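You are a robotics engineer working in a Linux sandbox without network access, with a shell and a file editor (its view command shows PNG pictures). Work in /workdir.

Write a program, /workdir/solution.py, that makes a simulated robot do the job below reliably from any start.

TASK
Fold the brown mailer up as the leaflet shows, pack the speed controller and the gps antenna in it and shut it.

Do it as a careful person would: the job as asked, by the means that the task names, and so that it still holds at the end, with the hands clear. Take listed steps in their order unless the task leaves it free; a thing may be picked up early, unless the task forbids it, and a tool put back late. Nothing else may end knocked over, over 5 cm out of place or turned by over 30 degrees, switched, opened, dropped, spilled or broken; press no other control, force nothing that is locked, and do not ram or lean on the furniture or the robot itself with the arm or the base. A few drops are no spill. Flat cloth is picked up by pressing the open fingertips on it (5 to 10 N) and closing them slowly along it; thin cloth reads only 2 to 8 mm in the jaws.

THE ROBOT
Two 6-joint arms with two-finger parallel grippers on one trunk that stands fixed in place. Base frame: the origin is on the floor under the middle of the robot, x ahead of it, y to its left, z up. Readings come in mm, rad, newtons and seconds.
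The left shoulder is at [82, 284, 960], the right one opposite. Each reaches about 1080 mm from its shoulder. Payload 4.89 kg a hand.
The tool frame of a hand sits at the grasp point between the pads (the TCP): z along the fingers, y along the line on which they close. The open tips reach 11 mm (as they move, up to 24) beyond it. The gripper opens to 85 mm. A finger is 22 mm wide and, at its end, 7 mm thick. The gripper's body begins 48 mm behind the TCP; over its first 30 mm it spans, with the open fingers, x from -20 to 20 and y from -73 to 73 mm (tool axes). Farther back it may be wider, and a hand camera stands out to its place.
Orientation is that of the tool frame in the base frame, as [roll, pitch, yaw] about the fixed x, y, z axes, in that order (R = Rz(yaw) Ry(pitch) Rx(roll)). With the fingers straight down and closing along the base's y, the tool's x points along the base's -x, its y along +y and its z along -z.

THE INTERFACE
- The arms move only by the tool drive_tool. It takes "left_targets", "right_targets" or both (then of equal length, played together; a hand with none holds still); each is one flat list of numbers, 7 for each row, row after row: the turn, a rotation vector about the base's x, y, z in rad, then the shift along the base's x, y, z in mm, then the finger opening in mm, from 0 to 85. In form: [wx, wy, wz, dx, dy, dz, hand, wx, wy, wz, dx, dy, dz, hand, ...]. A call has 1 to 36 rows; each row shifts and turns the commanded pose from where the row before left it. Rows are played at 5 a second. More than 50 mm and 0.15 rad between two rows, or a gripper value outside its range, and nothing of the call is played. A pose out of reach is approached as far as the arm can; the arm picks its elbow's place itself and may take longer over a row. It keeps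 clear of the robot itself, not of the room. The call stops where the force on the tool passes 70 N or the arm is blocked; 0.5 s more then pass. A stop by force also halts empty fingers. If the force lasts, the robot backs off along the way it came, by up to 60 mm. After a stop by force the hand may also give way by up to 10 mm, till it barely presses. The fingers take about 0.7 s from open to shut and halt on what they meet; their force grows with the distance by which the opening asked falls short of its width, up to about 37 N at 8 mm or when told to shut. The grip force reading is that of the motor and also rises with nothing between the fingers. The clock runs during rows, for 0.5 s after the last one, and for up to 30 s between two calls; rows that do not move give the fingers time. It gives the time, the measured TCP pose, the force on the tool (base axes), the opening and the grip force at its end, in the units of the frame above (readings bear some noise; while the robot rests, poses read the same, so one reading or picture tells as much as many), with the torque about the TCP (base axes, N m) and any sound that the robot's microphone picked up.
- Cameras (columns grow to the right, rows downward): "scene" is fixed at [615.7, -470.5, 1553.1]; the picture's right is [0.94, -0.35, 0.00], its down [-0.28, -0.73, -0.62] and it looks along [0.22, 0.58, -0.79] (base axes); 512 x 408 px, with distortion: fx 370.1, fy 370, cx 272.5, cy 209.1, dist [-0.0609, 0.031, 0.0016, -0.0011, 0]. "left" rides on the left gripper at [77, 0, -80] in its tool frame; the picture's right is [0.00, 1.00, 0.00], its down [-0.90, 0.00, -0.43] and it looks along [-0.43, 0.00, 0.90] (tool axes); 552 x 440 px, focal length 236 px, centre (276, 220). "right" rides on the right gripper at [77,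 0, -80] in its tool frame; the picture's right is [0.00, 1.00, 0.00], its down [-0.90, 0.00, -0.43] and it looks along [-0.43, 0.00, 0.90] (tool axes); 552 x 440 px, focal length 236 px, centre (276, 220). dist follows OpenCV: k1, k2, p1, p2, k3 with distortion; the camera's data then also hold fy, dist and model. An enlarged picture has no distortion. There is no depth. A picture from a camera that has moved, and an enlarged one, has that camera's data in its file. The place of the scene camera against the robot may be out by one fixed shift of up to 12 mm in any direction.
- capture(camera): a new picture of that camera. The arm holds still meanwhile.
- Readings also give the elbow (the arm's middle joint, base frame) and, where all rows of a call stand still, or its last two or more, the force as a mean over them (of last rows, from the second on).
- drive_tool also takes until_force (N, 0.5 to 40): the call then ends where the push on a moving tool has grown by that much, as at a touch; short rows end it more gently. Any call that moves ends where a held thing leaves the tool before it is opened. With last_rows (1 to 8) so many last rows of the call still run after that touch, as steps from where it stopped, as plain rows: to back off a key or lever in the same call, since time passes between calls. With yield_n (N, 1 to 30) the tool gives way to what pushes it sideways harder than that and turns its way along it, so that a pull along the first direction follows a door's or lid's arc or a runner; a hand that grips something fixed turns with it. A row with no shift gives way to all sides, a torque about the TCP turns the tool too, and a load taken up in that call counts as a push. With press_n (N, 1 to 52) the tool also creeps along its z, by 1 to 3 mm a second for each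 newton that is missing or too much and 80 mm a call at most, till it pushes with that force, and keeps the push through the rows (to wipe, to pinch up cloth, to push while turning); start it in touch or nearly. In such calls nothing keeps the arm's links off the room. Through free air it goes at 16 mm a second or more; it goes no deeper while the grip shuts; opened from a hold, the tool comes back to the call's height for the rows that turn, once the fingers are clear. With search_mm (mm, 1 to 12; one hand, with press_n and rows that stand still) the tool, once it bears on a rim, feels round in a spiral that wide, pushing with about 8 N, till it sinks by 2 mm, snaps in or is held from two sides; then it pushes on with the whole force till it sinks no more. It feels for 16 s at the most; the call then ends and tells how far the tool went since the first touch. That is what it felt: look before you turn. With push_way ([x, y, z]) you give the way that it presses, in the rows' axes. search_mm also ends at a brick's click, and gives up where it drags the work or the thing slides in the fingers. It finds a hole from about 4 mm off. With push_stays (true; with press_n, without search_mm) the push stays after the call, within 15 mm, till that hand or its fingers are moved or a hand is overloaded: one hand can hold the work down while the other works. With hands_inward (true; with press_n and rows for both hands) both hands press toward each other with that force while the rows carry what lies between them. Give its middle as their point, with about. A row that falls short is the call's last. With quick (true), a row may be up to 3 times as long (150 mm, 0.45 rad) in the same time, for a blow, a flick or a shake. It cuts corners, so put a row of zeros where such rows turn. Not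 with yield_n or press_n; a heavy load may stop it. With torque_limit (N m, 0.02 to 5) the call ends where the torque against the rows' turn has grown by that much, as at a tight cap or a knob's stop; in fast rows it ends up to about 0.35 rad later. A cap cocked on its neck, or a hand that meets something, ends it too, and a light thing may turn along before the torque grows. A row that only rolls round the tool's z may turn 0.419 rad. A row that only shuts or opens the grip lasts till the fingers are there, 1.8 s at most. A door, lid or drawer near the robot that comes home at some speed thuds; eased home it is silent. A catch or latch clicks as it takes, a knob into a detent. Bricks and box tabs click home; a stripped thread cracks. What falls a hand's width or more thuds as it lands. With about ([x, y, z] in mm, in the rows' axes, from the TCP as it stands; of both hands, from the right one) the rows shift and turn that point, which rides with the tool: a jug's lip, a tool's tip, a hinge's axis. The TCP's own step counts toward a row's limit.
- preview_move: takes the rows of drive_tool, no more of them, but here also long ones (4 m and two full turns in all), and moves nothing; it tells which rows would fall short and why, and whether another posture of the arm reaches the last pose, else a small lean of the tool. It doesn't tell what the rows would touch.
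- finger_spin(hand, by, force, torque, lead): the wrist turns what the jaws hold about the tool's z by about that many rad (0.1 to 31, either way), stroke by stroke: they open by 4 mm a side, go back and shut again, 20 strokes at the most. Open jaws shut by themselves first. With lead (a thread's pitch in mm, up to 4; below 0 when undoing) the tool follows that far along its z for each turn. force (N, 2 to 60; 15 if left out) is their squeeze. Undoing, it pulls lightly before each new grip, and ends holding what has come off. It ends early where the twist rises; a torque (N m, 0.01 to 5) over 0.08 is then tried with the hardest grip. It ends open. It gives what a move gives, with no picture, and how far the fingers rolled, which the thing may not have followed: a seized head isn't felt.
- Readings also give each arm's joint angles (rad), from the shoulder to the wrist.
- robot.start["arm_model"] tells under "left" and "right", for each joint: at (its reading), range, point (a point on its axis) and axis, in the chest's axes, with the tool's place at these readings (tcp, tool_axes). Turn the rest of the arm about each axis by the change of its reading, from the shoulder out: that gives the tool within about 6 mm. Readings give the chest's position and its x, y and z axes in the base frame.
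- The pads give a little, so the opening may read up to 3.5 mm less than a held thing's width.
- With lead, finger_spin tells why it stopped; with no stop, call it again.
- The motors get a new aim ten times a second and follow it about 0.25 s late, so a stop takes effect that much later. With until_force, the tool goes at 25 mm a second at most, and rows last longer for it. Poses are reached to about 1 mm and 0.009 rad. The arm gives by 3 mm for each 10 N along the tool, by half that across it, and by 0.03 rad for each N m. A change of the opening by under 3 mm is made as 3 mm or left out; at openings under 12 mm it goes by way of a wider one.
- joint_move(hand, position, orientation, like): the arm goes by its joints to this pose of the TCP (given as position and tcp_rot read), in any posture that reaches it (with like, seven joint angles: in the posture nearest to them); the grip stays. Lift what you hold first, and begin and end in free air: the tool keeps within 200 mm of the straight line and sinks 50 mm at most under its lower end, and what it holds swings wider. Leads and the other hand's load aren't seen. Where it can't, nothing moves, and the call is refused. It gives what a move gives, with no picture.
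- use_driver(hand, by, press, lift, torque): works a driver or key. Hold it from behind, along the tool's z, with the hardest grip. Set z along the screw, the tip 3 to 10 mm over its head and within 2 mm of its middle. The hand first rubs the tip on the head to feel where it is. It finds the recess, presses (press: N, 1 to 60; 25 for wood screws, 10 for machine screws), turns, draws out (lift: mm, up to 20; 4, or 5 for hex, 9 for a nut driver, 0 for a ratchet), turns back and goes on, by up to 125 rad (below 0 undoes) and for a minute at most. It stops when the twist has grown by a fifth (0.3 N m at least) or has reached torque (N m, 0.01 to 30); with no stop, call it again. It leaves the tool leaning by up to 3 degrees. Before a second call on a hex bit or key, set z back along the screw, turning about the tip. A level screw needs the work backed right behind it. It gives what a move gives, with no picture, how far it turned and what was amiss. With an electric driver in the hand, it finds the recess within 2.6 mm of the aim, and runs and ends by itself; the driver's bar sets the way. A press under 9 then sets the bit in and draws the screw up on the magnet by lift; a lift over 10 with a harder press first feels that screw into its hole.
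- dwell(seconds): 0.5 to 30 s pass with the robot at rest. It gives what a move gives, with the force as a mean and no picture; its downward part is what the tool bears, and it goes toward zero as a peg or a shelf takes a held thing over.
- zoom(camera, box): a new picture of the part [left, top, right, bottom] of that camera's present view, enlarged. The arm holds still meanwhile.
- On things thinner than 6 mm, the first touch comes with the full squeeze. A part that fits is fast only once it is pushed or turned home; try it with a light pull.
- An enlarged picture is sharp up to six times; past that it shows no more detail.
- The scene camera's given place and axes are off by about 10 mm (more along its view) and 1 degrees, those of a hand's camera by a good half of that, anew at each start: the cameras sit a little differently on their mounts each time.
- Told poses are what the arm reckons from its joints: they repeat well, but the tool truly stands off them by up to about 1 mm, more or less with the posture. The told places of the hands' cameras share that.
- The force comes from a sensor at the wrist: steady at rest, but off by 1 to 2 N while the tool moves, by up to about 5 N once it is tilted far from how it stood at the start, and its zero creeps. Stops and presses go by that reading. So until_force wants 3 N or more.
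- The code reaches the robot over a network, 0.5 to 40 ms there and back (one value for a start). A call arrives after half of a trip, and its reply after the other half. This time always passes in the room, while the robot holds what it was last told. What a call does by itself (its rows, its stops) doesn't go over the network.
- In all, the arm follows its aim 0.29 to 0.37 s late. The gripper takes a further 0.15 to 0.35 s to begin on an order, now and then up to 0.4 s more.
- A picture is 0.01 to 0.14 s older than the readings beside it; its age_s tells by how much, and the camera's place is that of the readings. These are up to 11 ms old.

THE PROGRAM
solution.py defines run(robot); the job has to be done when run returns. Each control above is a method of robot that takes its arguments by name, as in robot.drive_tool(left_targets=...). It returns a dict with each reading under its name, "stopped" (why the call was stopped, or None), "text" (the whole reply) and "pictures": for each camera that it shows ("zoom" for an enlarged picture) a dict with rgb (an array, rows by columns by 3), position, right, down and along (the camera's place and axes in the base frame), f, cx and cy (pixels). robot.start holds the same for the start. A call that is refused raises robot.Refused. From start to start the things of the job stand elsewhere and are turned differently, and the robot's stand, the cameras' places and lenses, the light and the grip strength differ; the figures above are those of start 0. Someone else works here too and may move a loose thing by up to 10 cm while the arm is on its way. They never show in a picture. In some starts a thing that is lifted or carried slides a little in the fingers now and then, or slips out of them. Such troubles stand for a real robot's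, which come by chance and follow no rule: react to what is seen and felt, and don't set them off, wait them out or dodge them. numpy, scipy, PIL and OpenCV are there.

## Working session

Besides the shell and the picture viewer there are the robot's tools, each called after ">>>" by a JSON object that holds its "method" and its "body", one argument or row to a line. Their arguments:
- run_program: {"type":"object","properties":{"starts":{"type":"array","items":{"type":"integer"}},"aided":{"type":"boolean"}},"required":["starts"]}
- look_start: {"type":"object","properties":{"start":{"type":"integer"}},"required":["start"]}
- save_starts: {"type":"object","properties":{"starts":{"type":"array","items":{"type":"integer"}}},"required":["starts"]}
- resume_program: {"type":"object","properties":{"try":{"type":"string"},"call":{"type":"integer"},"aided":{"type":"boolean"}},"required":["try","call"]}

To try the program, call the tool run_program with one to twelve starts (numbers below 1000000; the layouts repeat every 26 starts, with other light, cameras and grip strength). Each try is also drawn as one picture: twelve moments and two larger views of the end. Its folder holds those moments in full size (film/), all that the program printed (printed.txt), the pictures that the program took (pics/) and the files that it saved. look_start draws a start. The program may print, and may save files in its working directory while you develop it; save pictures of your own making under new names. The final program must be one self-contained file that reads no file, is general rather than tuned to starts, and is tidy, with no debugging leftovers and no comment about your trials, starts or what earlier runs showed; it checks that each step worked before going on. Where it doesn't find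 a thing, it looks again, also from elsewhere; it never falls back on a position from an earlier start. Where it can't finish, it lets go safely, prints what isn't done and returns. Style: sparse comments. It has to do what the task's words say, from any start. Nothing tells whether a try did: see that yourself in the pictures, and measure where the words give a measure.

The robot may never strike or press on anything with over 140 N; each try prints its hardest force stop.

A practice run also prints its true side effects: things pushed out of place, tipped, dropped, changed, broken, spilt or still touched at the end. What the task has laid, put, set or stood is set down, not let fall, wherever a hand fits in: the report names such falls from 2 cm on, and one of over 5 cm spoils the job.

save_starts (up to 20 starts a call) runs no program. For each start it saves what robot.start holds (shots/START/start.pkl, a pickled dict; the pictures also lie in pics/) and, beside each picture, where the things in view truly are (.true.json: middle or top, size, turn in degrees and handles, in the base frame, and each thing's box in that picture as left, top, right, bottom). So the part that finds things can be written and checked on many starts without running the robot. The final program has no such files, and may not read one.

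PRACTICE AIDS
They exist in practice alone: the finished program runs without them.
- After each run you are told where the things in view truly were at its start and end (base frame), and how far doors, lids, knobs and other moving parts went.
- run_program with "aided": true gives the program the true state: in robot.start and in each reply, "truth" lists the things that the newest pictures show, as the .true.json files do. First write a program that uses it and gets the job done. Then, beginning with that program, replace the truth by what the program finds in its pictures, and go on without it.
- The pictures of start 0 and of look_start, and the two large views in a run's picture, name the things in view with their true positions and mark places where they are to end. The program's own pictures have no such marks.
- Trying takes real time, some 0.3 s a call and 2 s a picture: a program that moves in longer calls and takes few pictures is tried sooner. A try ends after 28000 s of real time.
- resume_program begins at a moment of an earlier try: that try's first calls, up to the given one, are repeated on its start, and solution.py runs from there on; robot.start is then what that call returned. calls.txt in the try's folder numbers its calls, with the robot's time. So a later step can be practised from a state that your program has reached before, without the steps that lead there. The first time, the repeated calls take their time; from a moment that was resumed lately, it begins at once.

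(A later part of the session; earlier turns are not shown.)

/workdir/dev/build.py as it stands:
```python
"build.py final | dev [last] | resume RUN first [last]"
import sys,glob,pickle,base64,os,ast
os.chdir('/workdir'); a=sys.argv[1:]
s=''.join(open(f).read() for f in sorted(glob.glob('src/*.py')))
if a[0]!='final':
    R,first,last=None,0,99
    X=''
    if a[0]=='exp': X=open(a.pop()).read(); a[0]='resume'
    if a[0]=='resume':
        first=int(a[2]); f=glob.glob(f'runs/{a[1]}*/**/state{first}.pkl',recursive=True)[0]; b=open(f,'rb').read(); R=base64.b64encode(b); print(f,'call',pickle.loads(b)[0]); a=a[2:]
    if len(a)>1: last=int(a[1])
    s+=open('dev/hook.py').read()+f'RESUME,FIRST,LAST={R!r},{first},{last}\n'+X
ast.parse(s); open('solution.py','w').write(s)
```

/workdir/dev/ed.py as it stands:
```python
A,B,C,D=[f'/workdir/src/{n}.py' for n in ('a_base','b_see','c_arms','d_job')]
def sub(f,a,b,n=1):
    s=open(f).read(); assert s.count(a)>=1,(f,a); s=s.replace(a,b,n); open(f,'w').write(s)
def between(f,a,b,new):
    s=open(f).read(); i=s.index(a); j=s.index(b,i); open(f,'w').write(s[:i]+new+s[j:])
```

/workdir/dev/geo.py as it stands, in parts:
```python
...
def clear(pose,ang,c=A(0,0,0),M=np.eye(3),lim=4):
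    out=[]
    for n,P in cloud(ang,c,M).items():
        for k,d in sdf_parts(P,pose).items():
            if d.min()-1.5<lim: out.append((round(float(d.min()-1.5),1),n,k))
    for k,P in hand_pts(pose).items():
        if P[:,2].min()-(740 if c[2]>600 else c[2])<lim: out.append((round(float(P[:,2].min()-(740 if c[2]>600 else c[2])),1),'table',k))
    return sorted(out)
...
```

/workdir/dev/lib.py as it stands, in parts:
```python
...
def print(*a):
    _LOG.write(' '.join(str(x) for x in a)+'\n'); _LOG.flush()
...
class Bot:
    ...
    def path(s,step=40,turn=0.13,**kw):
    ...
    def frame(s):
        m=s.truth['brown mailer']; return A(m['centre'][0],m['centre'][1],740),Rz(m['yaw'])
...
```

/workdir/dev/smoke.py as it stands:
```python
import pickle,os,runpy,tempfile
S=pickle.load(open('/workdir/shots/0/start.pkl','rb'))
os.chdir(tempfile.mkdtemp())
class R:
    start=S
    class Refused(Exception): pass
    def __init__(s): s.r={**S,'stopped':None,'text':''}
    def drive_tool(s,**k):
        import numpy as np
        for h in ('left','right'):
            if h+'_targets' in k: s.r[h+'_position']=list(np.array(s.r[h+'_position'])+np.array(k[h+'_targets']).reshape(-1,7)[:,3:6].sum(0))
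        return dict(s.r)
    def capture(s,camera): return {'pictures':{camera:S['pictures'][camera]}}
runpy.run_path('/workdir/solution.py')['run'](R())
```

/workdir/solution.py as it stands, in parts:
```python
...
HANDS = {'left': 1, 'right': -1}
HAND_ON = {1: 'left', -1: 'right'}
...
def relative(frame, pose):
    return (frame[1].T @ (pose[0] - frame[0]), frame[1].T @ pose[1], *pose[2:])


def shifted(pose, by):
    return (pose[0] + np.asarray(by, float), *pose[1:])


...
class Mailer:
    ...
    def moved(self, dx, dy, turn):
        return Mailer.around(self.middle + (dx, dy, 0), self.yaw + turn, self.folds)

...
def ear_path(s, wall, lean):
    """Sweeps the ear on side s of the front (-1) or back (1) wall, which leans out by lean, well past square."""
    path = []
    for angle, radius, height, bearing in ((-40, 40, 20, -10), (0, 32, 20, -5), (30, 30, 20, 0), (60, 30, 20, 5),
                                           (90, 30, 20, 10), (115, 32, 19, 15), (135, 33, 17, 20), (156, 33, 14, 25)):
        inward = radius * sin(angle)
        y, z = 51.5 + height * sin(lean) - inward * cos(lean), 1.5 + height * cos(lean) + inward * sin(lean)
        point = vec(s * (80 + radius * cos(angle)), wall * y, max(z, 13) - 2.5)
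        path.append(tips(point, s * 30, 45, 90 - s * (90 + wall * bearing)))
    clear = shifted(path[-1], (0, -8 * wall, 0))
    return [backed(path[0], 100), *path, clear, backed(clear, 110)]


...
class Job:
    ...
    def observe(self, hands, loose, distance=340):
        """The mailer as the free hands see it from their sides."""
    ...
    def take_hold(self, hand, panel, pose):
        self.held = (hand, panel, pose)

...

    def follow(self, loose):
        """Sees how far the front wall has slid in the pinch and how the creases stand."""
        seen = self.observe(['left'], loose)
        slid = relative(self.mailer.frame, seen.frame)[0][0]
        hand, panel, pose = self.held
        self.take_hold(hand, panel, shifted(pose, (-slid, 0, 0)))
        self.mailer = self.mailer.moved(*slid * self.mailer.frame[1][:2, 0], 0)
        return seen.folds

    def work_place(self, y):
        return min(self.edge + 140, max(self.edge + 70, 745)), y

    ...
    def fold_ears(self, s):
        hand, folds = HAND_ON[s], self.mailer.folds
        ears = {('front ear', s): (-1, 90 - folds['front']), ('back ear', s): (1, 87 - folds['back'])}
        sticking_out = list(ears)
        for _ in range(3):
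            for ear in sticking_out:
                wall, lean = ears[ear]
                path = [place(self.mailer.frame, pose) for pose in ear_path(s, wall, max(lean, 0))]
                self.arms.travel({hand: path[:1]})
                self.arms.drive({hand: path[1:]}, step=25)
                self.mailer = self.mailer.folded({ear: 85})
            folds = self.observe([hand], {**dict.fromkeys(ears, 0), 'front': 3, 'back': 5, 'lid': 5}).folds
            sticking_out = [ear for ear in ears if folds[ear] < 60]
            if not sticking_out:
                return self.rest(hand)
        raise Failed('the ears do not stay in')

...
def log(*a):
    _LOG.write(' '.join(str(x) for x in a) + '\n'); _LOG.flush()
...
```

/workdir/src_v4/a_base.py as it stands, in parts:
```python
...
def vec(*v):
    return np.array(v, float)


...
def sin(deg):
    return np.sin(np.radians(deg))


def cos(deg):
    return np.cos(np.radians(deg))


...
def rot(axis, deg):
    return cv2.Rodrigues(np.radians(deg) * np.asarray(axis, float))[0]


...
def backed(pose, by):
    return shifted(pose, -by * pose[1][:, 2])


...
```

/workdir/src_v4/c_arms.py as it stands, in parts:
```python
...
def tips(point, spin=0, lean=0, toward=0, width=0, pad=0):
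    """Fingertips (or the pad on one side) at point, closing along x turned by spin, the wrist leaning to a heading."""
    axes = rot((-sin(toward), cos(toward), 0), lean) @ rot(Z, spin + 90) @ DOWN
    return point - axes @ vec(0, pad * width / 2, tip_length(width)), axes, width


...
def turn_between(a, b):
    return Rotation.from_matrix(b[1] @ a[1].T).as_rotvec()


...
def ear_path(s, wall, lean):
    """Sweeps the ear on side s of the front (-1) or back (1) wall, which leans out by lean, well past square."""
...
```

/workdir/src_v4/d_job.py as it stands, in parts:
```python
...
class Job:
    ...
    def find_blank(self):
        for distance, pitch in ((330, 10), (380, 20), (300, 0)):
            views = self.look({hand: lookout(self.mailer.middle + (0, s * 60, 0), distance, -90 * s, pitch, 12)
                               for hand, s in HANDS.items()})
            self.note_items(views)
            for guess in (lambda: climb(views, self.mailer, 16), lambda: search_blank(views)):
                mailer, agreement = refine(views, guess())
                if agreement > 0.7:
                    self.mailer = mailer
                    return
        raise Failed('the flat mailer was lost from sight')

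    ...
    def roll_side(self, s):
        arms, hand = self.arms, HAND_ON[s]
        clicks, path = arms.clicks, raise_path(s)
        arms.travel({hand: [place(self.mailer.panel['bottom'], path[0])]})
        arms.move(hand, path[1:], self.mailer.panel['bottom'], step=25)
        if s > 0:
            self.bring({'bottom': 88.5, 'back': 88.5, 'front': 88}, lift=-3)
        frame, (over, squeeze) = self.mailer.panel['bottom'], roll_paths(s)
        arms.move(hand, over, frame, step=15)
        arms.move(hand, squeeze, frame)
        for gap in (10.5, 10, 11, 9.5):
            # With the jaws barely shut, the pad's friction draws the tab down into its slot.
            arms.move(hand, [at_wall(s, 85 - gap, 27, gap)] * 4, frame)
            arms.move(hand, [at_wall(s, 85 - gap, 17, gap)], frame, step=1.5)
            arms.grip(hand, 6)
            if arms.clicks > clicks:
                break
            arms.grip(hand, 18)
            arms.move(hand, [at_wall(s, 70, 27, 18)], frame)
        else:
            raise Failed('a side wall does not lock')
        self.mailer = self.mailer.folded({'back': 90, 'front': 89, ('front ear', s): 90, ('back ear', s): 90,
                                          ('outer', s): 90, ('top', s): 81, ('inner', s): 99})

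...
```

```bash
cd /workdir && cat dev/geo.py | head -90; for d in runs/04[5-8]_start* runs/052_start*; do echo -n "$(basename $d): "; sed -n '/== step 2/,/roll_side/p' $d/log.txt | grep -E "fold_ears|bring" | grep -v SEE | awk '/fold_ears/{f=1} !f{if(match($0,/M\([^)]*\)/))m=substr($0,RSTART,RLENGTH); if(match($0,/BW=[0-9]+/))b=substr($0,RSTART,RLENGTH)} f&&/fold_ears/{if(match($0,/M\([^)]*\)/))n=substr($0,RSTART,RLENGTH); if(match($0,/rbe=[0-9]+/))e=substr($0,RSTART,RLENGTH)} END{print m,b,"->",n,e}'; done
```

```text
import numpy as np, cv2
from scipy.spatial.transform import Rotation as Rot
A=lambda *v: np.array(v,float)
def rot(ax,d): return Rot.from_rotvec(np.radians(d)*A(*ax)).as_matrix()
PAN={'base':(None,None,None,[(-83.3,-51.5),(83.3,-51.5),(83.3,51.5),(-83.3,51.5)]),
'FW':('base',(0,-51.5),(-1,0,0),[(-80,-51.5),(-80,-109.5),(80,-109.5),(80,-51.5)]),
'BW':('base',(0,51.5),(1,0,0),[(-80,51.5),(80,51.5),(80,110.4),(-80,110.4)]),
'LID':('BW',(0,110.4),(1,0,0),[(-72,110.4),(72,110.4),(72,210.2),(-72,210.2)]),
'TF':('LID',(0,210.2),(1,0,0),[(-67,210.2),(67,210.2),(67,244),(62,255),(51,260),(-51,260),(-62,255),(-67,244)])}
for c,s in (('r',1),('l',-1)):
    m=lambda L:[(s*x,y) for x,y in L]; ax=(0,-s,0)
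    ear=[(80,54.5),(122,54.5),(126,58),(126,92),(102,107),(80,108)]
    PAN[c+'fe']=('FW',(s*80,0),ax,m([(x,-y) for x,y in ear])); PAN[c+'be']=('BW',(s*80,0),ax,m(ear))
    PAN[c+'ow']=('base',(s*83.3,0),ax,m([(83.3,-52),(142.3,-52),(142.3,52),(83.3,52)]))
    PAN[c+'wt']=(c+'ow',(s*142.3,0),ax,m([(142.3,-48),(149,-48),(149,48),(142.3,48)]))
    PAN[c+'iw']=(c+'wt',(s*149,0),ax,m([(149,-48),(204,-45),(204,45),(149,48)]))
    PAN[c+'w']=('LID',(s*72,0),ax,m([(72,111),(80,113),(97,123),(110,137),(120,153),(120,183),(72,200)]))
def frames(ang,c=A(0,0,0),M=np.eye(3)):
    F={}
    for n,(par,pv,ax,poly) in PAN.items():
        if par is None: F[n]=(M,A(*c)); continue
        R0,t0=F[par]; R=rot(ax,ang.get(n,0)); p=A(*pv,1.5)
        F[n]=(R0@R,t0+R0@(p-R@p))
    return F
def polys(ang,c=A(0,0,0),M=np.eye(3)):
    return {n:np.array([(x,y,1.5) for x,y in PAN[n][3]])@R.T+t for n,(R,t) in frames(ang,c,M).items()}
_S={}
for n,v in PAN.items():
    P=np.array(v[3],np.float32); g=np.stack(np.meshgrid(np.arange(-210,211,4.),np.arange(-112,262,4.)),-1).reshape(-1,2)
    g=g[[cv2.pointPolygonTest(P,(float(a),float(b)),False)>=0 for a,b in g]]
    e=np.vstack([np.linspace(P[i-1],P[i],int(np.linalg.norm(P[i-1]-P[i])/2)+2) for i in range(len(P))])
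    g=np.vstack([g,e]); _S[n]=np.c_[g,np.full(len(g),1.5)]
def cloud(ang,c=A(0,0,0),M=np.eye(3)): return {n:_S[n]@R.T+t for n,(R,t) in frames(ang,c,M).items()}
def tiplen(w): return 11+np.sqrt(57.5**2-(37-(85.4-w)/2)**2)-44
def hand_parts(w):
    "(name, centre, axes, half sizes) in the tool frame"
    t=tiplen(w); I=np.eye(3); out=[]
    def bar(n,a,b,hx,ht):
        a,b=A(0,*a),A(0,*b); d=b-a; L=np.linalg.norm(d); z=d/L
        out.append((n,(a+b)/2,np.c_[A(1,0,0),np.cross(z,A(1,0,0)),z],A(hx,ht,L/2+ht*.6)))
    for s,k in ((1,'+'),(-1,'-')):
        out.append(('pad'+k,A(0,s*(w/2+3.6),t-18.75),I,A(11,3.6,18.75)))
        out.append(('back'+k,A(0,s*(w/2+10.2),t-26),I,A(8,3.2,19)))
        j=(s*(w/2+7.5),t-44.5); k2=(s*(w/2+25.5),t-51)
        d=np.clip((85.4-w)/85.4,0,1); el=(s*(30.6+31.7*np.cos(np.radians(-6.8+46*d))),-83.5+31.7*np.sin(np.radians(-6.8+46*d)))
        bar('inner'+k,(s*13.2,-77.5),j,19.5,5.5); bar('foll'+k,j,k2,13.5,6); bar('coup'+k,k2,el,13.5,6); bar('drv'+k,el,(s*30.6,-83.5),10,6)
    out.append(('palm',A(0,0,-75),I,A(30,25,12))); out.append(('body',A(0,0,-100),I,A(33,42,18)))
    out.append(('cyl',A(0,0,-190),I,A(39,39,105)))
    out.append(('cam',A(84,0,-95),rot((0,1,0),-25.5),A(16,16,16))); out.append(('stalk',A(54,0,-112),rot((0,1,0),-25.5),A(24,7,7)))
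    out.append(('plug',A(-48,0,-108),I,A(12,18,28)))
    return out
def sdf_parts(P,pose):
    p,R,w=pose; Q=(P-p)@R; o={}
    for n,c,ax,h in hand_parts(w):
        q=np.abs((Q-c)@ax)
        q=np.c_[np.hypot(q[:,0],q[:,1])-h[0],q[:,2]-h[2]] if n=='cyl' else q-h
        o[n]=np.linalg.norm(np.maximum(q,0),axis=1)+np.minimum(q.max(1),0)
    return o
_C=np.array([(i,j,k) for i in (-1,1) for j in (-1,1) for k in (-1,1)],float)
_G=np.array([(i,j,k) for i in np.linspace(-1,1,5) for j in np.linspace(-1,1,5) for k in np.linspace(-1,1,7) if max(abs(i),abs(j),abs(k))==1])
def part_pts(n,c,ax,h,dense=True):
    if n=='cyl': return c+np.array([(h[0]*np.cos(a),h[0]*np.sin(a),z) for a in np.linspace(0,6.283,16,endpoint=False) for z in np.linspace(-h[2],h[2],12 if dense else 2)])
    return c+((_G if dense else _C)*h)@ax.T
def hand_pts(pose): 
    p,R,w=pose; return {q[0]:part_pts(*q)@R.T+p for q in hand_parts(w)}
def clear(pose,ang,c=A(0,0,0),M=np.eye(3),lim=4):
    out=[]
    for n,P in cloud(ang,c,M).items():
        for k,d in sdf_parts(P,pose).items():
            if d.min()-1.5<lim: out.append((round(float(d.min()-1.5),1),n,k))
    for k,P in hand_pts(pose).items():
        if P[:,2].min()-(740 if c[2]>600 else c[2])<lim: out.append((round(float(P[:,2].min()-(740 if c[2]>600 else c[2])),1),'table',k))
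    return sorted(out)
def hand_gap(a,b):
    return min((round(float(d.min()),1),n,k) for n,P in hand_pts(a).items() for k,d in sdf_parts(P,b).items())
def ik(h,p,R):
    "joint angles (q1,q2,q4,q5,q6,q7) in the start posture's branch; None if out of reach; also points"
    if h=='right':
        S=np.diag([1.,-1,1]); r=ik('left',S@p,S@R@S)
        return r and (r[0],[S@x for x in r[1]])
    B=A(60,420,960); z=R[:,2]; W=p-242*z; d=W-B; rr=np.hypot(d[0],d[1])
    psi=np.arctan2(d[1],d[0])+np.arcsin(134/rr); er=A(np.cos(psi),np.sin(psi),0); el=A(-np.sin(psi),np.cos(psi),0); ez=A(0,0,1)
    beta=np.arctan2(-z@er,-z@ez); a=er*np.cos(beta)-ez*np.sin(beta); n=-ez*np.cos(beta)-er*np.sin(beta)
    q6=np.pi/2+np.arctan2(np.cross(n,z)@a,n@z)
    V=d-100*a; x,y=V@er,V@ez; c4=(x*x+y*y-425**2-392**2)/(2*425*392)
    if c4>1: return None
    q4=np.arccos(c4); q2=np.arctan2(x,y)-np.arctan2(392*np.sin(q4),425+392*c4)
    q7=np.arctan2(np.cross(-a,R[:,0])@-z,-a@R[:,0])
    E=B+425*(np.sin(q2)*er+np.cos(q2)*ez); W1=B+x*er+y*ez
    return A(-psi,q2,q4,q2+q4-beta,q6,q7),[B-138*el,E-138*el,E-7*el,W1-7*el,W1-134*el,W]
045_start1: M(772 -19 742 y90 t0) BW=51 -> M(771 -19 742 y90 t0) rbe=79
045_start2: M(772 -21 741 y90 t0) BW=52 -> M(772 -20 742 y90 t0) rbe=80
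045_start3: M(772 -20 741 y90 t0) BW=52 -> M(773 -21 741 y90 t0) rbe=79
045_start4:   ->  
045_start5: M(773 -17 742 y91 t0) BW=52 -> M(774 -17 742 y90 t0) rbe=78
045_start6: M(774 -19 742 y90 t0) BW=52 -> M(774 -19 741 y90 t0) rbe=79
046_start10:   ->  
046_start2:   ->  
046_start4:   ->  
046_start7:   ->  
046_start8:   ->  
046_start9:   ->  
047_start10: M(772 -24 742 y90 t0) BW=52 -> M(772 -23 742 y90 t0) rbe=78
047_start2: M(770 -18 742 y90 t0) BW=52 -> M(770 -19 742 y90 t0) rbe=79
047_start4: M(801 -22 741 y90 t0) BW=52 -> M(801 -22 742 y90 t0) rbe=78
047_start7: M(771 -18 742 y90 t0) BW=52 -> M(771 -18 742 y90 t0) rbe=78
047_start8: M(772 -20 742 y90 t0) BW=52 -> M(772 -19 742 y90 t0) rbe=78
047_start9: M(774 -18 742 y90 t0) BW=52 -> M(773 -19 742 y90 t0) rbe=79
048_start11: M(802 -21 741 y90 t0) BW=52 -> M(801 -23 741 y90 t0) rbe=78
048_start12: M(798 -23 742 y91 t0) BW=52 -> M(797 -22 741 y90 t0) rbe=79
048_start13: M(773 -20 741 y91 t0) BW=52 -> M(773 -20 742 y90 t0) rbe=78
048_start14: M(772 -21 742 y90 t0) BW=51 -> M(772 -22 742 y90 t0) rbe=78
048_start15: M(772 -22 741 y90 t0) BW=51 -> M(771 -24 741 y90 t0) rbe=78
048_start16: M(803 -20 741 y90 t0) BW=52 -> M(803 -22 741 y90 t0) rbe=78
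052_start13: M(772 -21 742 y90 t0) BW=51 -> M(773 -22 742 y90 t0) rbe=78
052_start14: M(773 -19 742 y90 t0) BW=51 -> M(773 -18 742 y90 t0) rbe=79
052_start17: M(773 -19 742 y90 t0) BW=52 -> M(773 -19 741 y90 t0) rbe=78
052_start18: M(771 -21 742 y90 t0) BW=52 -> M(771 -21 741 y90 t0) rbe=79
052_start19: M(795 -19 741 y90 t0) BW=52 -> M(796 -34 745 y90 t2) rbe=68
052_start20: M(797 -23 741 y90 t0) BW=52 -> M(797 -23 742 y90 t0) rbe=79
```

```bash
cd /workdir && cat > tmp/ear.py <<'E'
import sys,glob; sys.path.insert(0,'/workdir/dev'); import geo
exec(''.join(open(f).read() for f in sorted(glob.glob('/workdir/src/*.py'))))
np.set_printoptions(precision=1,suppress=True)
def approach(path,ang,d=(0,0,0),lim=14):
    best={}
    for t in np.linspace(0,1,26):
        p=(path[0][0]+t*(path[1][0]-path[0][0])+d,path[0][1],0)
        for c,n,k in geo.clear(p,ang,lim=lim):
            if c<best.get((n,k),(99,))[0]: best[n,k]=(c,round(t,2))
    return sorted((v,k) for k,v in best.items())[:5]
if __name__=='__main__':
  for bw,est in ((52,54),(52,50),(48,50),(45,47),(56,54)):
    print(bw,est,approach(ear_path(1,1,87-est),dict(FW=85,BW=bw,rfe=86)))
  print('front',approach(ear_path(1,-1,5),dict(FW=85,BW=52)))
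  print('back-1',approach(ear_path(-1,1,0),dict(FW=89,BW=90,lfe=86)))
E
python3 tmp/ear.py; grep -h "follow" runs/04[78]_start*/log.txt runs/052*/log.txt | grep "'back'" | sed -E 's/.*a=/a=/' | uniq
```

```text
52 54 [((-3.6, np.float64(0.84)), ('rbe', 'back+')), ((-0.5, np.float64(0.8)), ('rbe', 'pad+')), ((3.1, np.float64(1.0)), ('table', 'pad-')), ((4.6, np.float64(1.0)), ('table', 'back-')), ((6.3, np.float64(0.8)), ('rbe', 'pad-'))]
52 50 [((-3.5, np.float64(0.84)), ('rbe', 'back+')), ((-0.4, np.float64(0.8)), ('rbe', 'pad+')), ((3.1, np.float64(1.0)), ('table', 'pad-')), ((4.6, np.float64(1.0)), ('table', 'back-')), ((6.4, np.float64(0.8)), ('rbe', 'pad-'))]
48 50 [((-4.2, np.float64(0.88)), ('rbe', 'back+')), ((-2.2, np.float64(0.8)), ('rbe', 'pad+')), ((3.1, np.float64(1.0)), ('table', 'pad-')), ((4.4, np.float64(0.8)), ('rbe', 'pad-')), ((4.6, np.float64(1.0)), ('table', 'back-'))]
45 47 [((-4.6, np.float64(0.92)), ('rbe', 'back+')), ((-3.6, np.float64(0.84)), ('rbe', 'pad+')), ((3.0, np.float64(0.8)), ('rbe', 'pad-')), ((3.1, np.float64(1.0)), ('table', 'pad-')), ((4.6, np.float64(1.0)), ('table', 'back-'))]
56 54 [((-2.0, np.float64(0.84)), ('rbe', 'back+')), ((1.8, np.float64(0.76)), ('rbe', 'pad+')), ((3.1, np.float64(1.0)), ('table', 'pad-')), ((4.6, np.float64(1.0)), ('table', 'back-')), ((7.8, np.float64(1.0)), ('table', 'pad+'))]
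front [((7.8, np.float64(1.0)), ('table', 'pad-')), ((10.7, np.float64(1.0)), ('table', 'back-')), ((11.4, np.float64(1.0)), ('rfe', 'back-')), ((11.5, np.float64(1.0)), ('rfe', 'pad-')), ((11.7, np.float64(1.0)), ('table', 'pad+'))]
back-1 [((11.3, np.float64(1.0)), ('lbe', 'pad-')), ((11.6, np.float64(1.0)), ('table', 'pad+')), ((12.0, np.float64(1.0)), ('lbe', 'back-')), ((13.1, np.float64(1.0)), ('table', 'back+')), ((13.4, np.float64(1.0)), ('lw', 'coup-'))]
a=0.87 {'front': 84, 'back': 53, 'lid': -1} err [-1.2 -2.8  0.3] 
a=0.80 {'front': 83, 'back': 53, 'lid': -1} err [-2.2 -3.4  0.3] 
a=0.84 {'front': 84, 'back': 53, 'lid': -1} err [-2.  -1.3 -0. ] 
a=0.87 {'front': 84, 'back': 53, 'lid': -1} err [-1.9 -1.   0.1] 
a=0.88 {'front': 84, 'back': 53, 'lid': -1} err [-1.8 -1.1  0.1] 
a=0.86 {'front': 84, 'back': 53, 'lid': -2} err [-1.2 -0.7 -0.2] 
a=0.87 {'front': 84, 'back': 53, 'lid': -2} err [-1.2 -0.7 -0.2] 
a=0.87 {'front': 84, 'back': 52, 'lid': -1} err [-1.4 -2.  -0.2] 
a=0.87 {'front': 84, 'back': 53, 'lid': -1} err [-1.4 -2.  -0.2] 
a=0.87 {'front': 84, 'back': 53, 'lid': -1} err [-1.4 -1.2 -0.3] 
a=0.87 {'front': 84, 'back': 53, 'lid': -1} err [-0.3 -1.9 -0.6] 
a=0.85 {'front': 84, 'back': 53, 'lid': -1} err [-0.3 -1.8 -0.6] 
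a=0.85 {'front': 84, 'back': 53, 'lid': 0} err [-0.1 -0.   0.3] 
a=0.84 {'front': 84, 'back': 52, 'lid': 0} err [-1.1 -1.8  0.1] 
a=0.90 {'front': 84, 'back': 53, 'lid': -1} err [-1.8 -1.9  0. ] 
a=0.86 {'front': 84, 'back': 53, 'lid': -1} err [-1.1 -0.9  0. ] 
a=0.86 {'front': 85, 'back': 52, 'lid': -1} err [-0.5 -0.5  0.1] 
a=0.85 {'front': 84, 'back': 52, 'lid': 0} err [-1.2 -2.   0.1] 
a=0.84 {'front': 84, 'back': 52, 'lid': 0} err [-1.2 -2.   0.1] 
a=0.91 {'front': 83, 'back': 53, 'lid': -1} err [-1.1 -0.9  0.3] 
a=0.83 {'front': 84, 'back': 53, 'lid': -1} err [-2.2 -2.1  0.2] 
a=0.82 {'front': 84, 'back': 53, 'lid': -1} err [-2.2 -2.1  0.2] 
a=0.84 {'front': 83, 'back': 54, 'lid': -1} err [-1.8 -0.9 -0.1] 
a=0.86 {'front': 84, 'back': 53, 'lid': -1} err [-1.6 -1.   0.2] 
```

```bash
cd /workdir && cat > tmp/ear2.py <<'E'
exec(open('/workdir/tmp/ear.py').read().split("if __name__")[0])
def pose(s,wall,lean,angle,radius,height,bearing):
    inward = radius * sin(angle)
    y, z = 51.5 + height * sin(lean) - inward * cos(lean), 1.5 + height * cos(lean) + inward * sin(lean)
    return tips(vec(s * (80 + radius * cos(angle)), wall * y, max(z, 13) - 2.5), s * 30, 45, 90 - s * (90 + wall * bearing))
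def seg(a,b,ang,lim=14,n=12):
    best={}
    for t in np.linspace(0,1,n):
        R=rot(turn_between(a,b),np.degrees(t))@a[1]
        for c,nm,k in geo.clear((a[0]+t*(b[0]-a[0]),R,0),ang,lim=lim):
            if nm!='table' and c<best.get((nm,k),(99,))[0]: best[nm,k]=(c,float(round(t,2)))
    return sorted((v,k) for k,v in best.items())[:2]
ang=dict(FW=85,BW=52,rfe=86)
for first in ((-40,40,20,-10),(-40,40,20,-20),(-45,48,20,-10),(-45,48,20,-20),(-40,55,20,-15),(-30,62,20,-10)):
    p=pose(1,1,34,*first); print(first,'in',seg(backed(p,100),p,ang,n=26),'at',seg(p,p,ang,n=1))
p=pose(1,1,34,-40,40,20,-10); q=pose(1,1,34,-28,62,20,-10); print(seg(q,p,ang))
for s,wall,lean,ang in ((1,-1,5,dict(FW=85,BW=52)),(-1,1,0,dict(FW=89,BW=90,lfe=86)),(-1,-1,1,dict(FW=89,BW=90))):
    p=pose(s,wall,lean,-40,40,20,-10); q=pose(s,wall,lean,-28,62,20,-10); print(s,wall,seg(backed(q,100),q,ang),seg(q,p,ang))
E
python3 tmp/ear2.py
```

```text
(-40, 40, 20, -10) in [((-3.6, 0.84), ('rbe', 'back+')), ((-0.5, 0.8), ('rbe', 'pad+'))] at [((-3.6, 0.0), ('rbe', 'back+')), ((-0.5, 0.0), ('rbe', 'pad+'))]
(-40, 40, 20, -20) in [((-1.4, 0.84), ('rbe', 'back+')), ((0.8, 0.8), ('rbe', 'pad+'))] at [((-1.4, 0.0), ('rbe', 'back+')), ((0.8, 0.0), ('rbe', 'pad+'))]
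(-45, 48, 20, -10) in [((2.0, 0.88), ('rbe', 'back+')), ((5.8, 0.8), ('rbe', 'pad+'))] at [((2.0, 0.0), ('rbe', 'back+')), ((5.8, 0.0), ('rbe', 'pad+'))]
(-45, 48, 20, -20) in [((4.4, 0.88), ('rbe', 'back+')), ((7.0, 0.8), ('rbe', 'pad+'))] at [((4.4, 0.0), ('rbe', 'back+')), ((7.0, 0.0), ('rbe', 'pad+'))]
(-40, 55, 20, -15) in [((5.8, 0.92), ('rbe', 'back+')), ((10.5, 0.88), ('rbe', 'pad+'))] at [((5.8, 0.0), ('rbe', 'back+')), ((10.5, 0.0), ('rbe', 'pad+'))]
(-30, 62, 20, -10) in [((8.7, 1.0), ('rbe', 'back+')), ((12.8, 1.0), ('rbe', 'pad+'))] at [((8.7, 0.0), ('rbe', 'back+')), ((12.8, 0.0), ('rbe', 'pad+'))]
[((-3.6, 1.0), ('rbe', 'back+')), ((-0.5, 1.0), ('rbe', 'pad+'))]
1 -1 [] [((11.4, 1.0), ('rfe', 'back-')), ((11.5, 1.0), ('rfe', 'pad-'))]
-1 1 [] [((11.3, 1.0), ('lbe', 'pad-')), ((12.0, 1.0), ('lbe', 'back-'))]
-1 -1 [] [((11.3, 1.0), ('lfe', 'back+')), ((11.4, 1.0), ('lfe', 'pad+'))]
```

```bash
cd /workdir && python3 - <<'E'
exec(open('dev/ed.py').read())
sub(C,'''((-40, 40, 20, -10), (0, 32, 20, -5), (30, 30, 20, 0), (60, 30, 20, 5),
                                           (90, 30, 20, 10), (115, 32, 19, 15), (135, 33, 17, 20), (156, 33, 14, 25)):''','''(
            (-35, 64, 20, -15), (-50, 52, 20, -15), (0, 32, 20, -5), (30, 30, 20, 0), (60, 30, 20, 5), (90, 30, 20, 10),
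            (115, 32, 19, 15), (135, 33, 17, 20), (156, 33, 14, 25)):''')
between(D,'    def follow(','    def work_place','''    def follow(self, loose):
        """Sees how the creases stand, and how far a pinched front wall has slid in the fingers."""
        hand, panel, pose = self.held
        seen = self.observe([HAND_ON[-HANDS[hand]]], loose)
        if panel == 'front':
            slid = relative(self.mailer.frame, seen.frame)[0][0]
            self.take_hold(hand, panel, shifted(pose, (-slid, 0, 0)))
            self.mailer = self.mailer.moved(*slid * self.mailer.frame[1][:2, 0], 0)
        return seen.folds

''')
sub(D,"folds = self.observe([hand], {**dict.fromkeys(ears, 0), 'front': 3, 'back': 5, 'lid': 5}).folds","folds = self.follow({**dict.fromkeys(ears, 0), 'front': 3, 'back': 5, 'lid': 5})")
E
cat > tmp/latch.py <<'E'
import glob,re,sys
for d in sorted(sum((glob.glob(f'/workdir/runs/{a}_start*') for a in sys.argv[1:]),[])):
    src=open(d+'/solution.py').read().split('\n'); L=open(d+'/log.txt').read().split('\n')
    ln=[i+1 for i,l in enumerate(src) if 'step=1.5' in l]
    if not ln: continue
    ln=ln[0]; st={}; out={}
    for l in L:
        for k,v in re.findall(r' (\w+)=(-?\d+)\b(?!\.)',l): st[k]=int(v)
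        m=re.match(r'\[(\d+)\] \d+s roll_side:(\d+)<(\w+):\d+ +(\w)F=\[([^\]]*)\] w=([\d.]+)',l)
        if not m: continue
        side='r' if m[4]=='l' else 'l'; o=out.setdefault(side,[]); k=int(m[2])-ln
        ck='*' if 'click' in l else ''
        if k==-4: o.append(f"sq[{st.get(side+'wt')}/{st.get(side+'iw')}]{ck}")
        if k==-1: o.append(f"| w{m[6]} {st.get(side+'wt')}{ck}")
        if k==0: o.append(f">{st.get(side+'wt')}{ck}")
        if k==1: o.append(f">{st.get(side+'wt')}{ck}")
    for s,o in out.items(): print(d.split('/')[-1],s,' '.join(o))
E
python3 tmp/latch.py 045 047 048 052
```

```text
045_start1 r sq[71/103] | w10.8 71 >71 >70 | w10.4 75 >81* >81
045_start1 l sq[80/89] | w11.2 80* >80 >82
045_start3 r sq[80/99] | w10.8 80* >82 >82
045_start3 l sq[78/101] | w10.8 78 >81* >81
045_start5 r sq[80/99] | w10.9 80* >82 >82
045_start5 l sq[72/102] | w11.6 70 >70 >70 | w10.9 76 >80* >80
045_start6 r sq[72/101] | w11.3 70 >70 >70 | w10.9 76 >83* >83
045_start6 l sq[74/99] | w11.3 70 >78 >78 | w10.9 80* >80 >80
047_start10 r sq[70/106] | w10.9 79* >79 >79
047_start10 l sq[70/106] | w11.2 70 >73 >73 | w10.9 78 >80* >80
047_start2 r sq[71/104] | w12.4 71 >71 >71 | w10.4 75 >81* >81
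047_start2 l sq[74/98] | w10.4 70 >72 >72 | w10.9 78 >80* >80
047_start4 r sq[80/100] | w10.8 80* >80 >82
047_start4 l sq[72/103] | w11.1 70 >72 >72 | w10.8 78 >80* >80
047_start7 r sq[72/102] | w10.8 70 >70 >70 | w9.9 78 >83* >83
047_start7 l sq[71/104] | w11.2 71 >77 >77 | w10.8 80 >80* >80
047_start8 r sq[70/109] | w11.3 70 >70 >70 | w9.9 77 >80* >80
047_start8 l sq[79/101] | w11.3 79* >82 >82
047_start9 r sq[70/109] | w10.8 70 >70 >70 | w10.8 76 >81* >81
047_start9 l sq[72/101] | w11.5 79 >83* >83
048_start11 r sq[73/100] | w9.9 71 >71 >73 | w10.9 78 >82* >82
048_start11 l sq[73/100] | w11.9 70 >70 >70 | w10.9 72 >80* >80
048_start12 r sq[80/99] | w10.9 80* >80 >82
048_start12 l sq[72/101] | w11.2 70 >70 >70 | w10.9 78 >80* >80
048_start13 r sq[74/99] | w10.9 70 >70 >70 | w10.4 77 >81* >81
048_start13 l sq[73/101] | w11.6 70 >70 >70 | w10.9 77 >80* >80
048_start14 r sq[73/100] | w10.8 79 >82* >82
048_start14 l sq[79/100] | w11.2 79* >79 >79
048_start15 r sq[73/100] | w10.8 70 >70 >70 | w10.4 77 >79 >79*
048_start15 l sq[72/102] | w11.2 79 >83* >83
048_start16 r sq[74/98] | w10.9 70 >70 >70 | w10.9 78 >81* >81
048_start16 l sq[80/88] | w11.2 80 >80* >80
052_start13 r sq[73/100] | w10.9 70 >70 >70 | w10.4 77 >83* >83
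052_start13 l sq[73/101] | w11.6 70 >74 >74 | w10.9 76 >80* >80
052_start14 r sq[80/99]* | w10.8 80 >80 >80
052_start14 l sq[71/103] | w11.5 71 >71 >69 | w12.1 77 >80* >80
052_start17 r sq[74/99] | w10.9 70 >70 >70 | w10.4 76 >82* >82
052_start17 l sq[74/99] | w12.0 70 >70 >70 | w10.9 76 >79 >79 | w11.2 79 >79* >79
052_start18 r sq[80/99] | w10.8 80* >82 >82
052_start18 l sq[79/100] | w11.2 81* >81 >81
052_start19 r sq[79/4] | w12.4 77 >84 >84 | w9.7 66 >80 >80 | w10.5 69 >97 >97 | w9.7 75 >97 >97
052_start20 r sq[72/103] | w10.8 72 >72 >72 | w10.8 76 >81* >81
052_start20 l sq[80/99] | w11.2 80* >83 >83
```

```bash
cd /workdir && python3 - <<'E'
exec(open('dev/ed.py').read())
sub(D,"for gap in (10.5, 10, 11, 9.5):","for gap in (10.5, 10, 11, 10.5, 9.5, 11.5):")
E
python3 dev/mock.py f 0 12 19 23 2>&1 | tail -40; python3 dev/build.py final; python3 dev/smoke.py; python3 dev/build.py dev
```

```text
time 343 calls 157 pics 39
set_down:767 left hand-table n= 2 min 2 @ 0
set_down:767 right hand-table n= 4 min 1 @ 0
find_blank:679 hand-hand n= 2 min 4 @ 19
raise_front:888 left travel-mailer n= 4 min 6 @ 12
change_hands:990 right travel-mailer n= 4 min 4 @ 0
pick:755 left hand-table n= 2 min 2 @ 0
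lay_in:1052 left travel-mailer n= 4 min 7 @ 12
pick:755 right hand-table n= 4 min 1 @ 0
lay_in:1052 right travel-mailer n= 4 min 12 @ 19
sweep:1084 right travel-mailer n= 4 min 8 @ 19
sweep:1084 left travel-mailer n= 4 min 8 @ 23
pick:754 left leaflet n= 1 min -11 @ 12
fold_ears:941 left leaflet n= 3 min -54 @ 23
fold_ears:942 left leaflet n= 3 min -57 @ 23
raise_front:893 right hand-table n= 2 min 1 @ 19
raise_front:894 right hand-table n= 2 min 2 @ 19
raise_front:906 right hand-table n= 2 min 3 @ 19
fold_ears:942 right leaflet n= 1 min -15 @ 23
Stopped: the speed controller could not be picked up. Not done: fold the front wall, fold the back wall, fold the first side, fold the second side, pack the items, fold the flaps of the lid, shut the lid
```

```bash
cd /workdir && python3 - <<'E'
exec(open('dev/ed.py').read())
sub(D,"distance, -90 * s, pitch, 12)","distance, -90 * s, pitch, 12 * s)")
E
python3 dev/mock.py f 0 19 2>&1 | grep -v leaflet; python3 dev/mock.py q;  python3 dev/build.py final; python3 dev/smoke.py; python3 dev/build.py dev
```

```text
time 346 calls 157 pics 39
set_down:767 left hand-table n= 1 min 2 @ 0
set_down:767 right hand-table n= 2 min 1 @ 0
raise_front:888 left travel-mailer n= 2 min 6 @ 19
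change_hands:990 right travel-mailer n= 2 min 4 @ 0
pick:755 left hand-table n= 1 min 2 @ 0
lay_in:1052 left travel-mailer n= 2 min 7 @ 0
pick:755 right hand-table n= 2 min 1 @ 0
lay_in:1052 right travel-mailer n= 2 min 12 @ 19
sweep:1084 right travel-mailer n= 2 min 8 @ 19
sweep:1084 left travel-mailer n= 2 min 8 @ 19
raise_front:893 right hand-table n= 1 min 1 @ 19
raise_front:894 right hand-table n= 1 min 2 @ 19
raise_front:906 right hand-table n= 1 min 3 @ 19
time 344 calls 157 pics 39
Stopped: the speed controller could not be picked up. Not done: fold the front wall, fold the back wall, fold the first side, fold the second side, pack the items, fold the flaps of the lid, shut the lid
```

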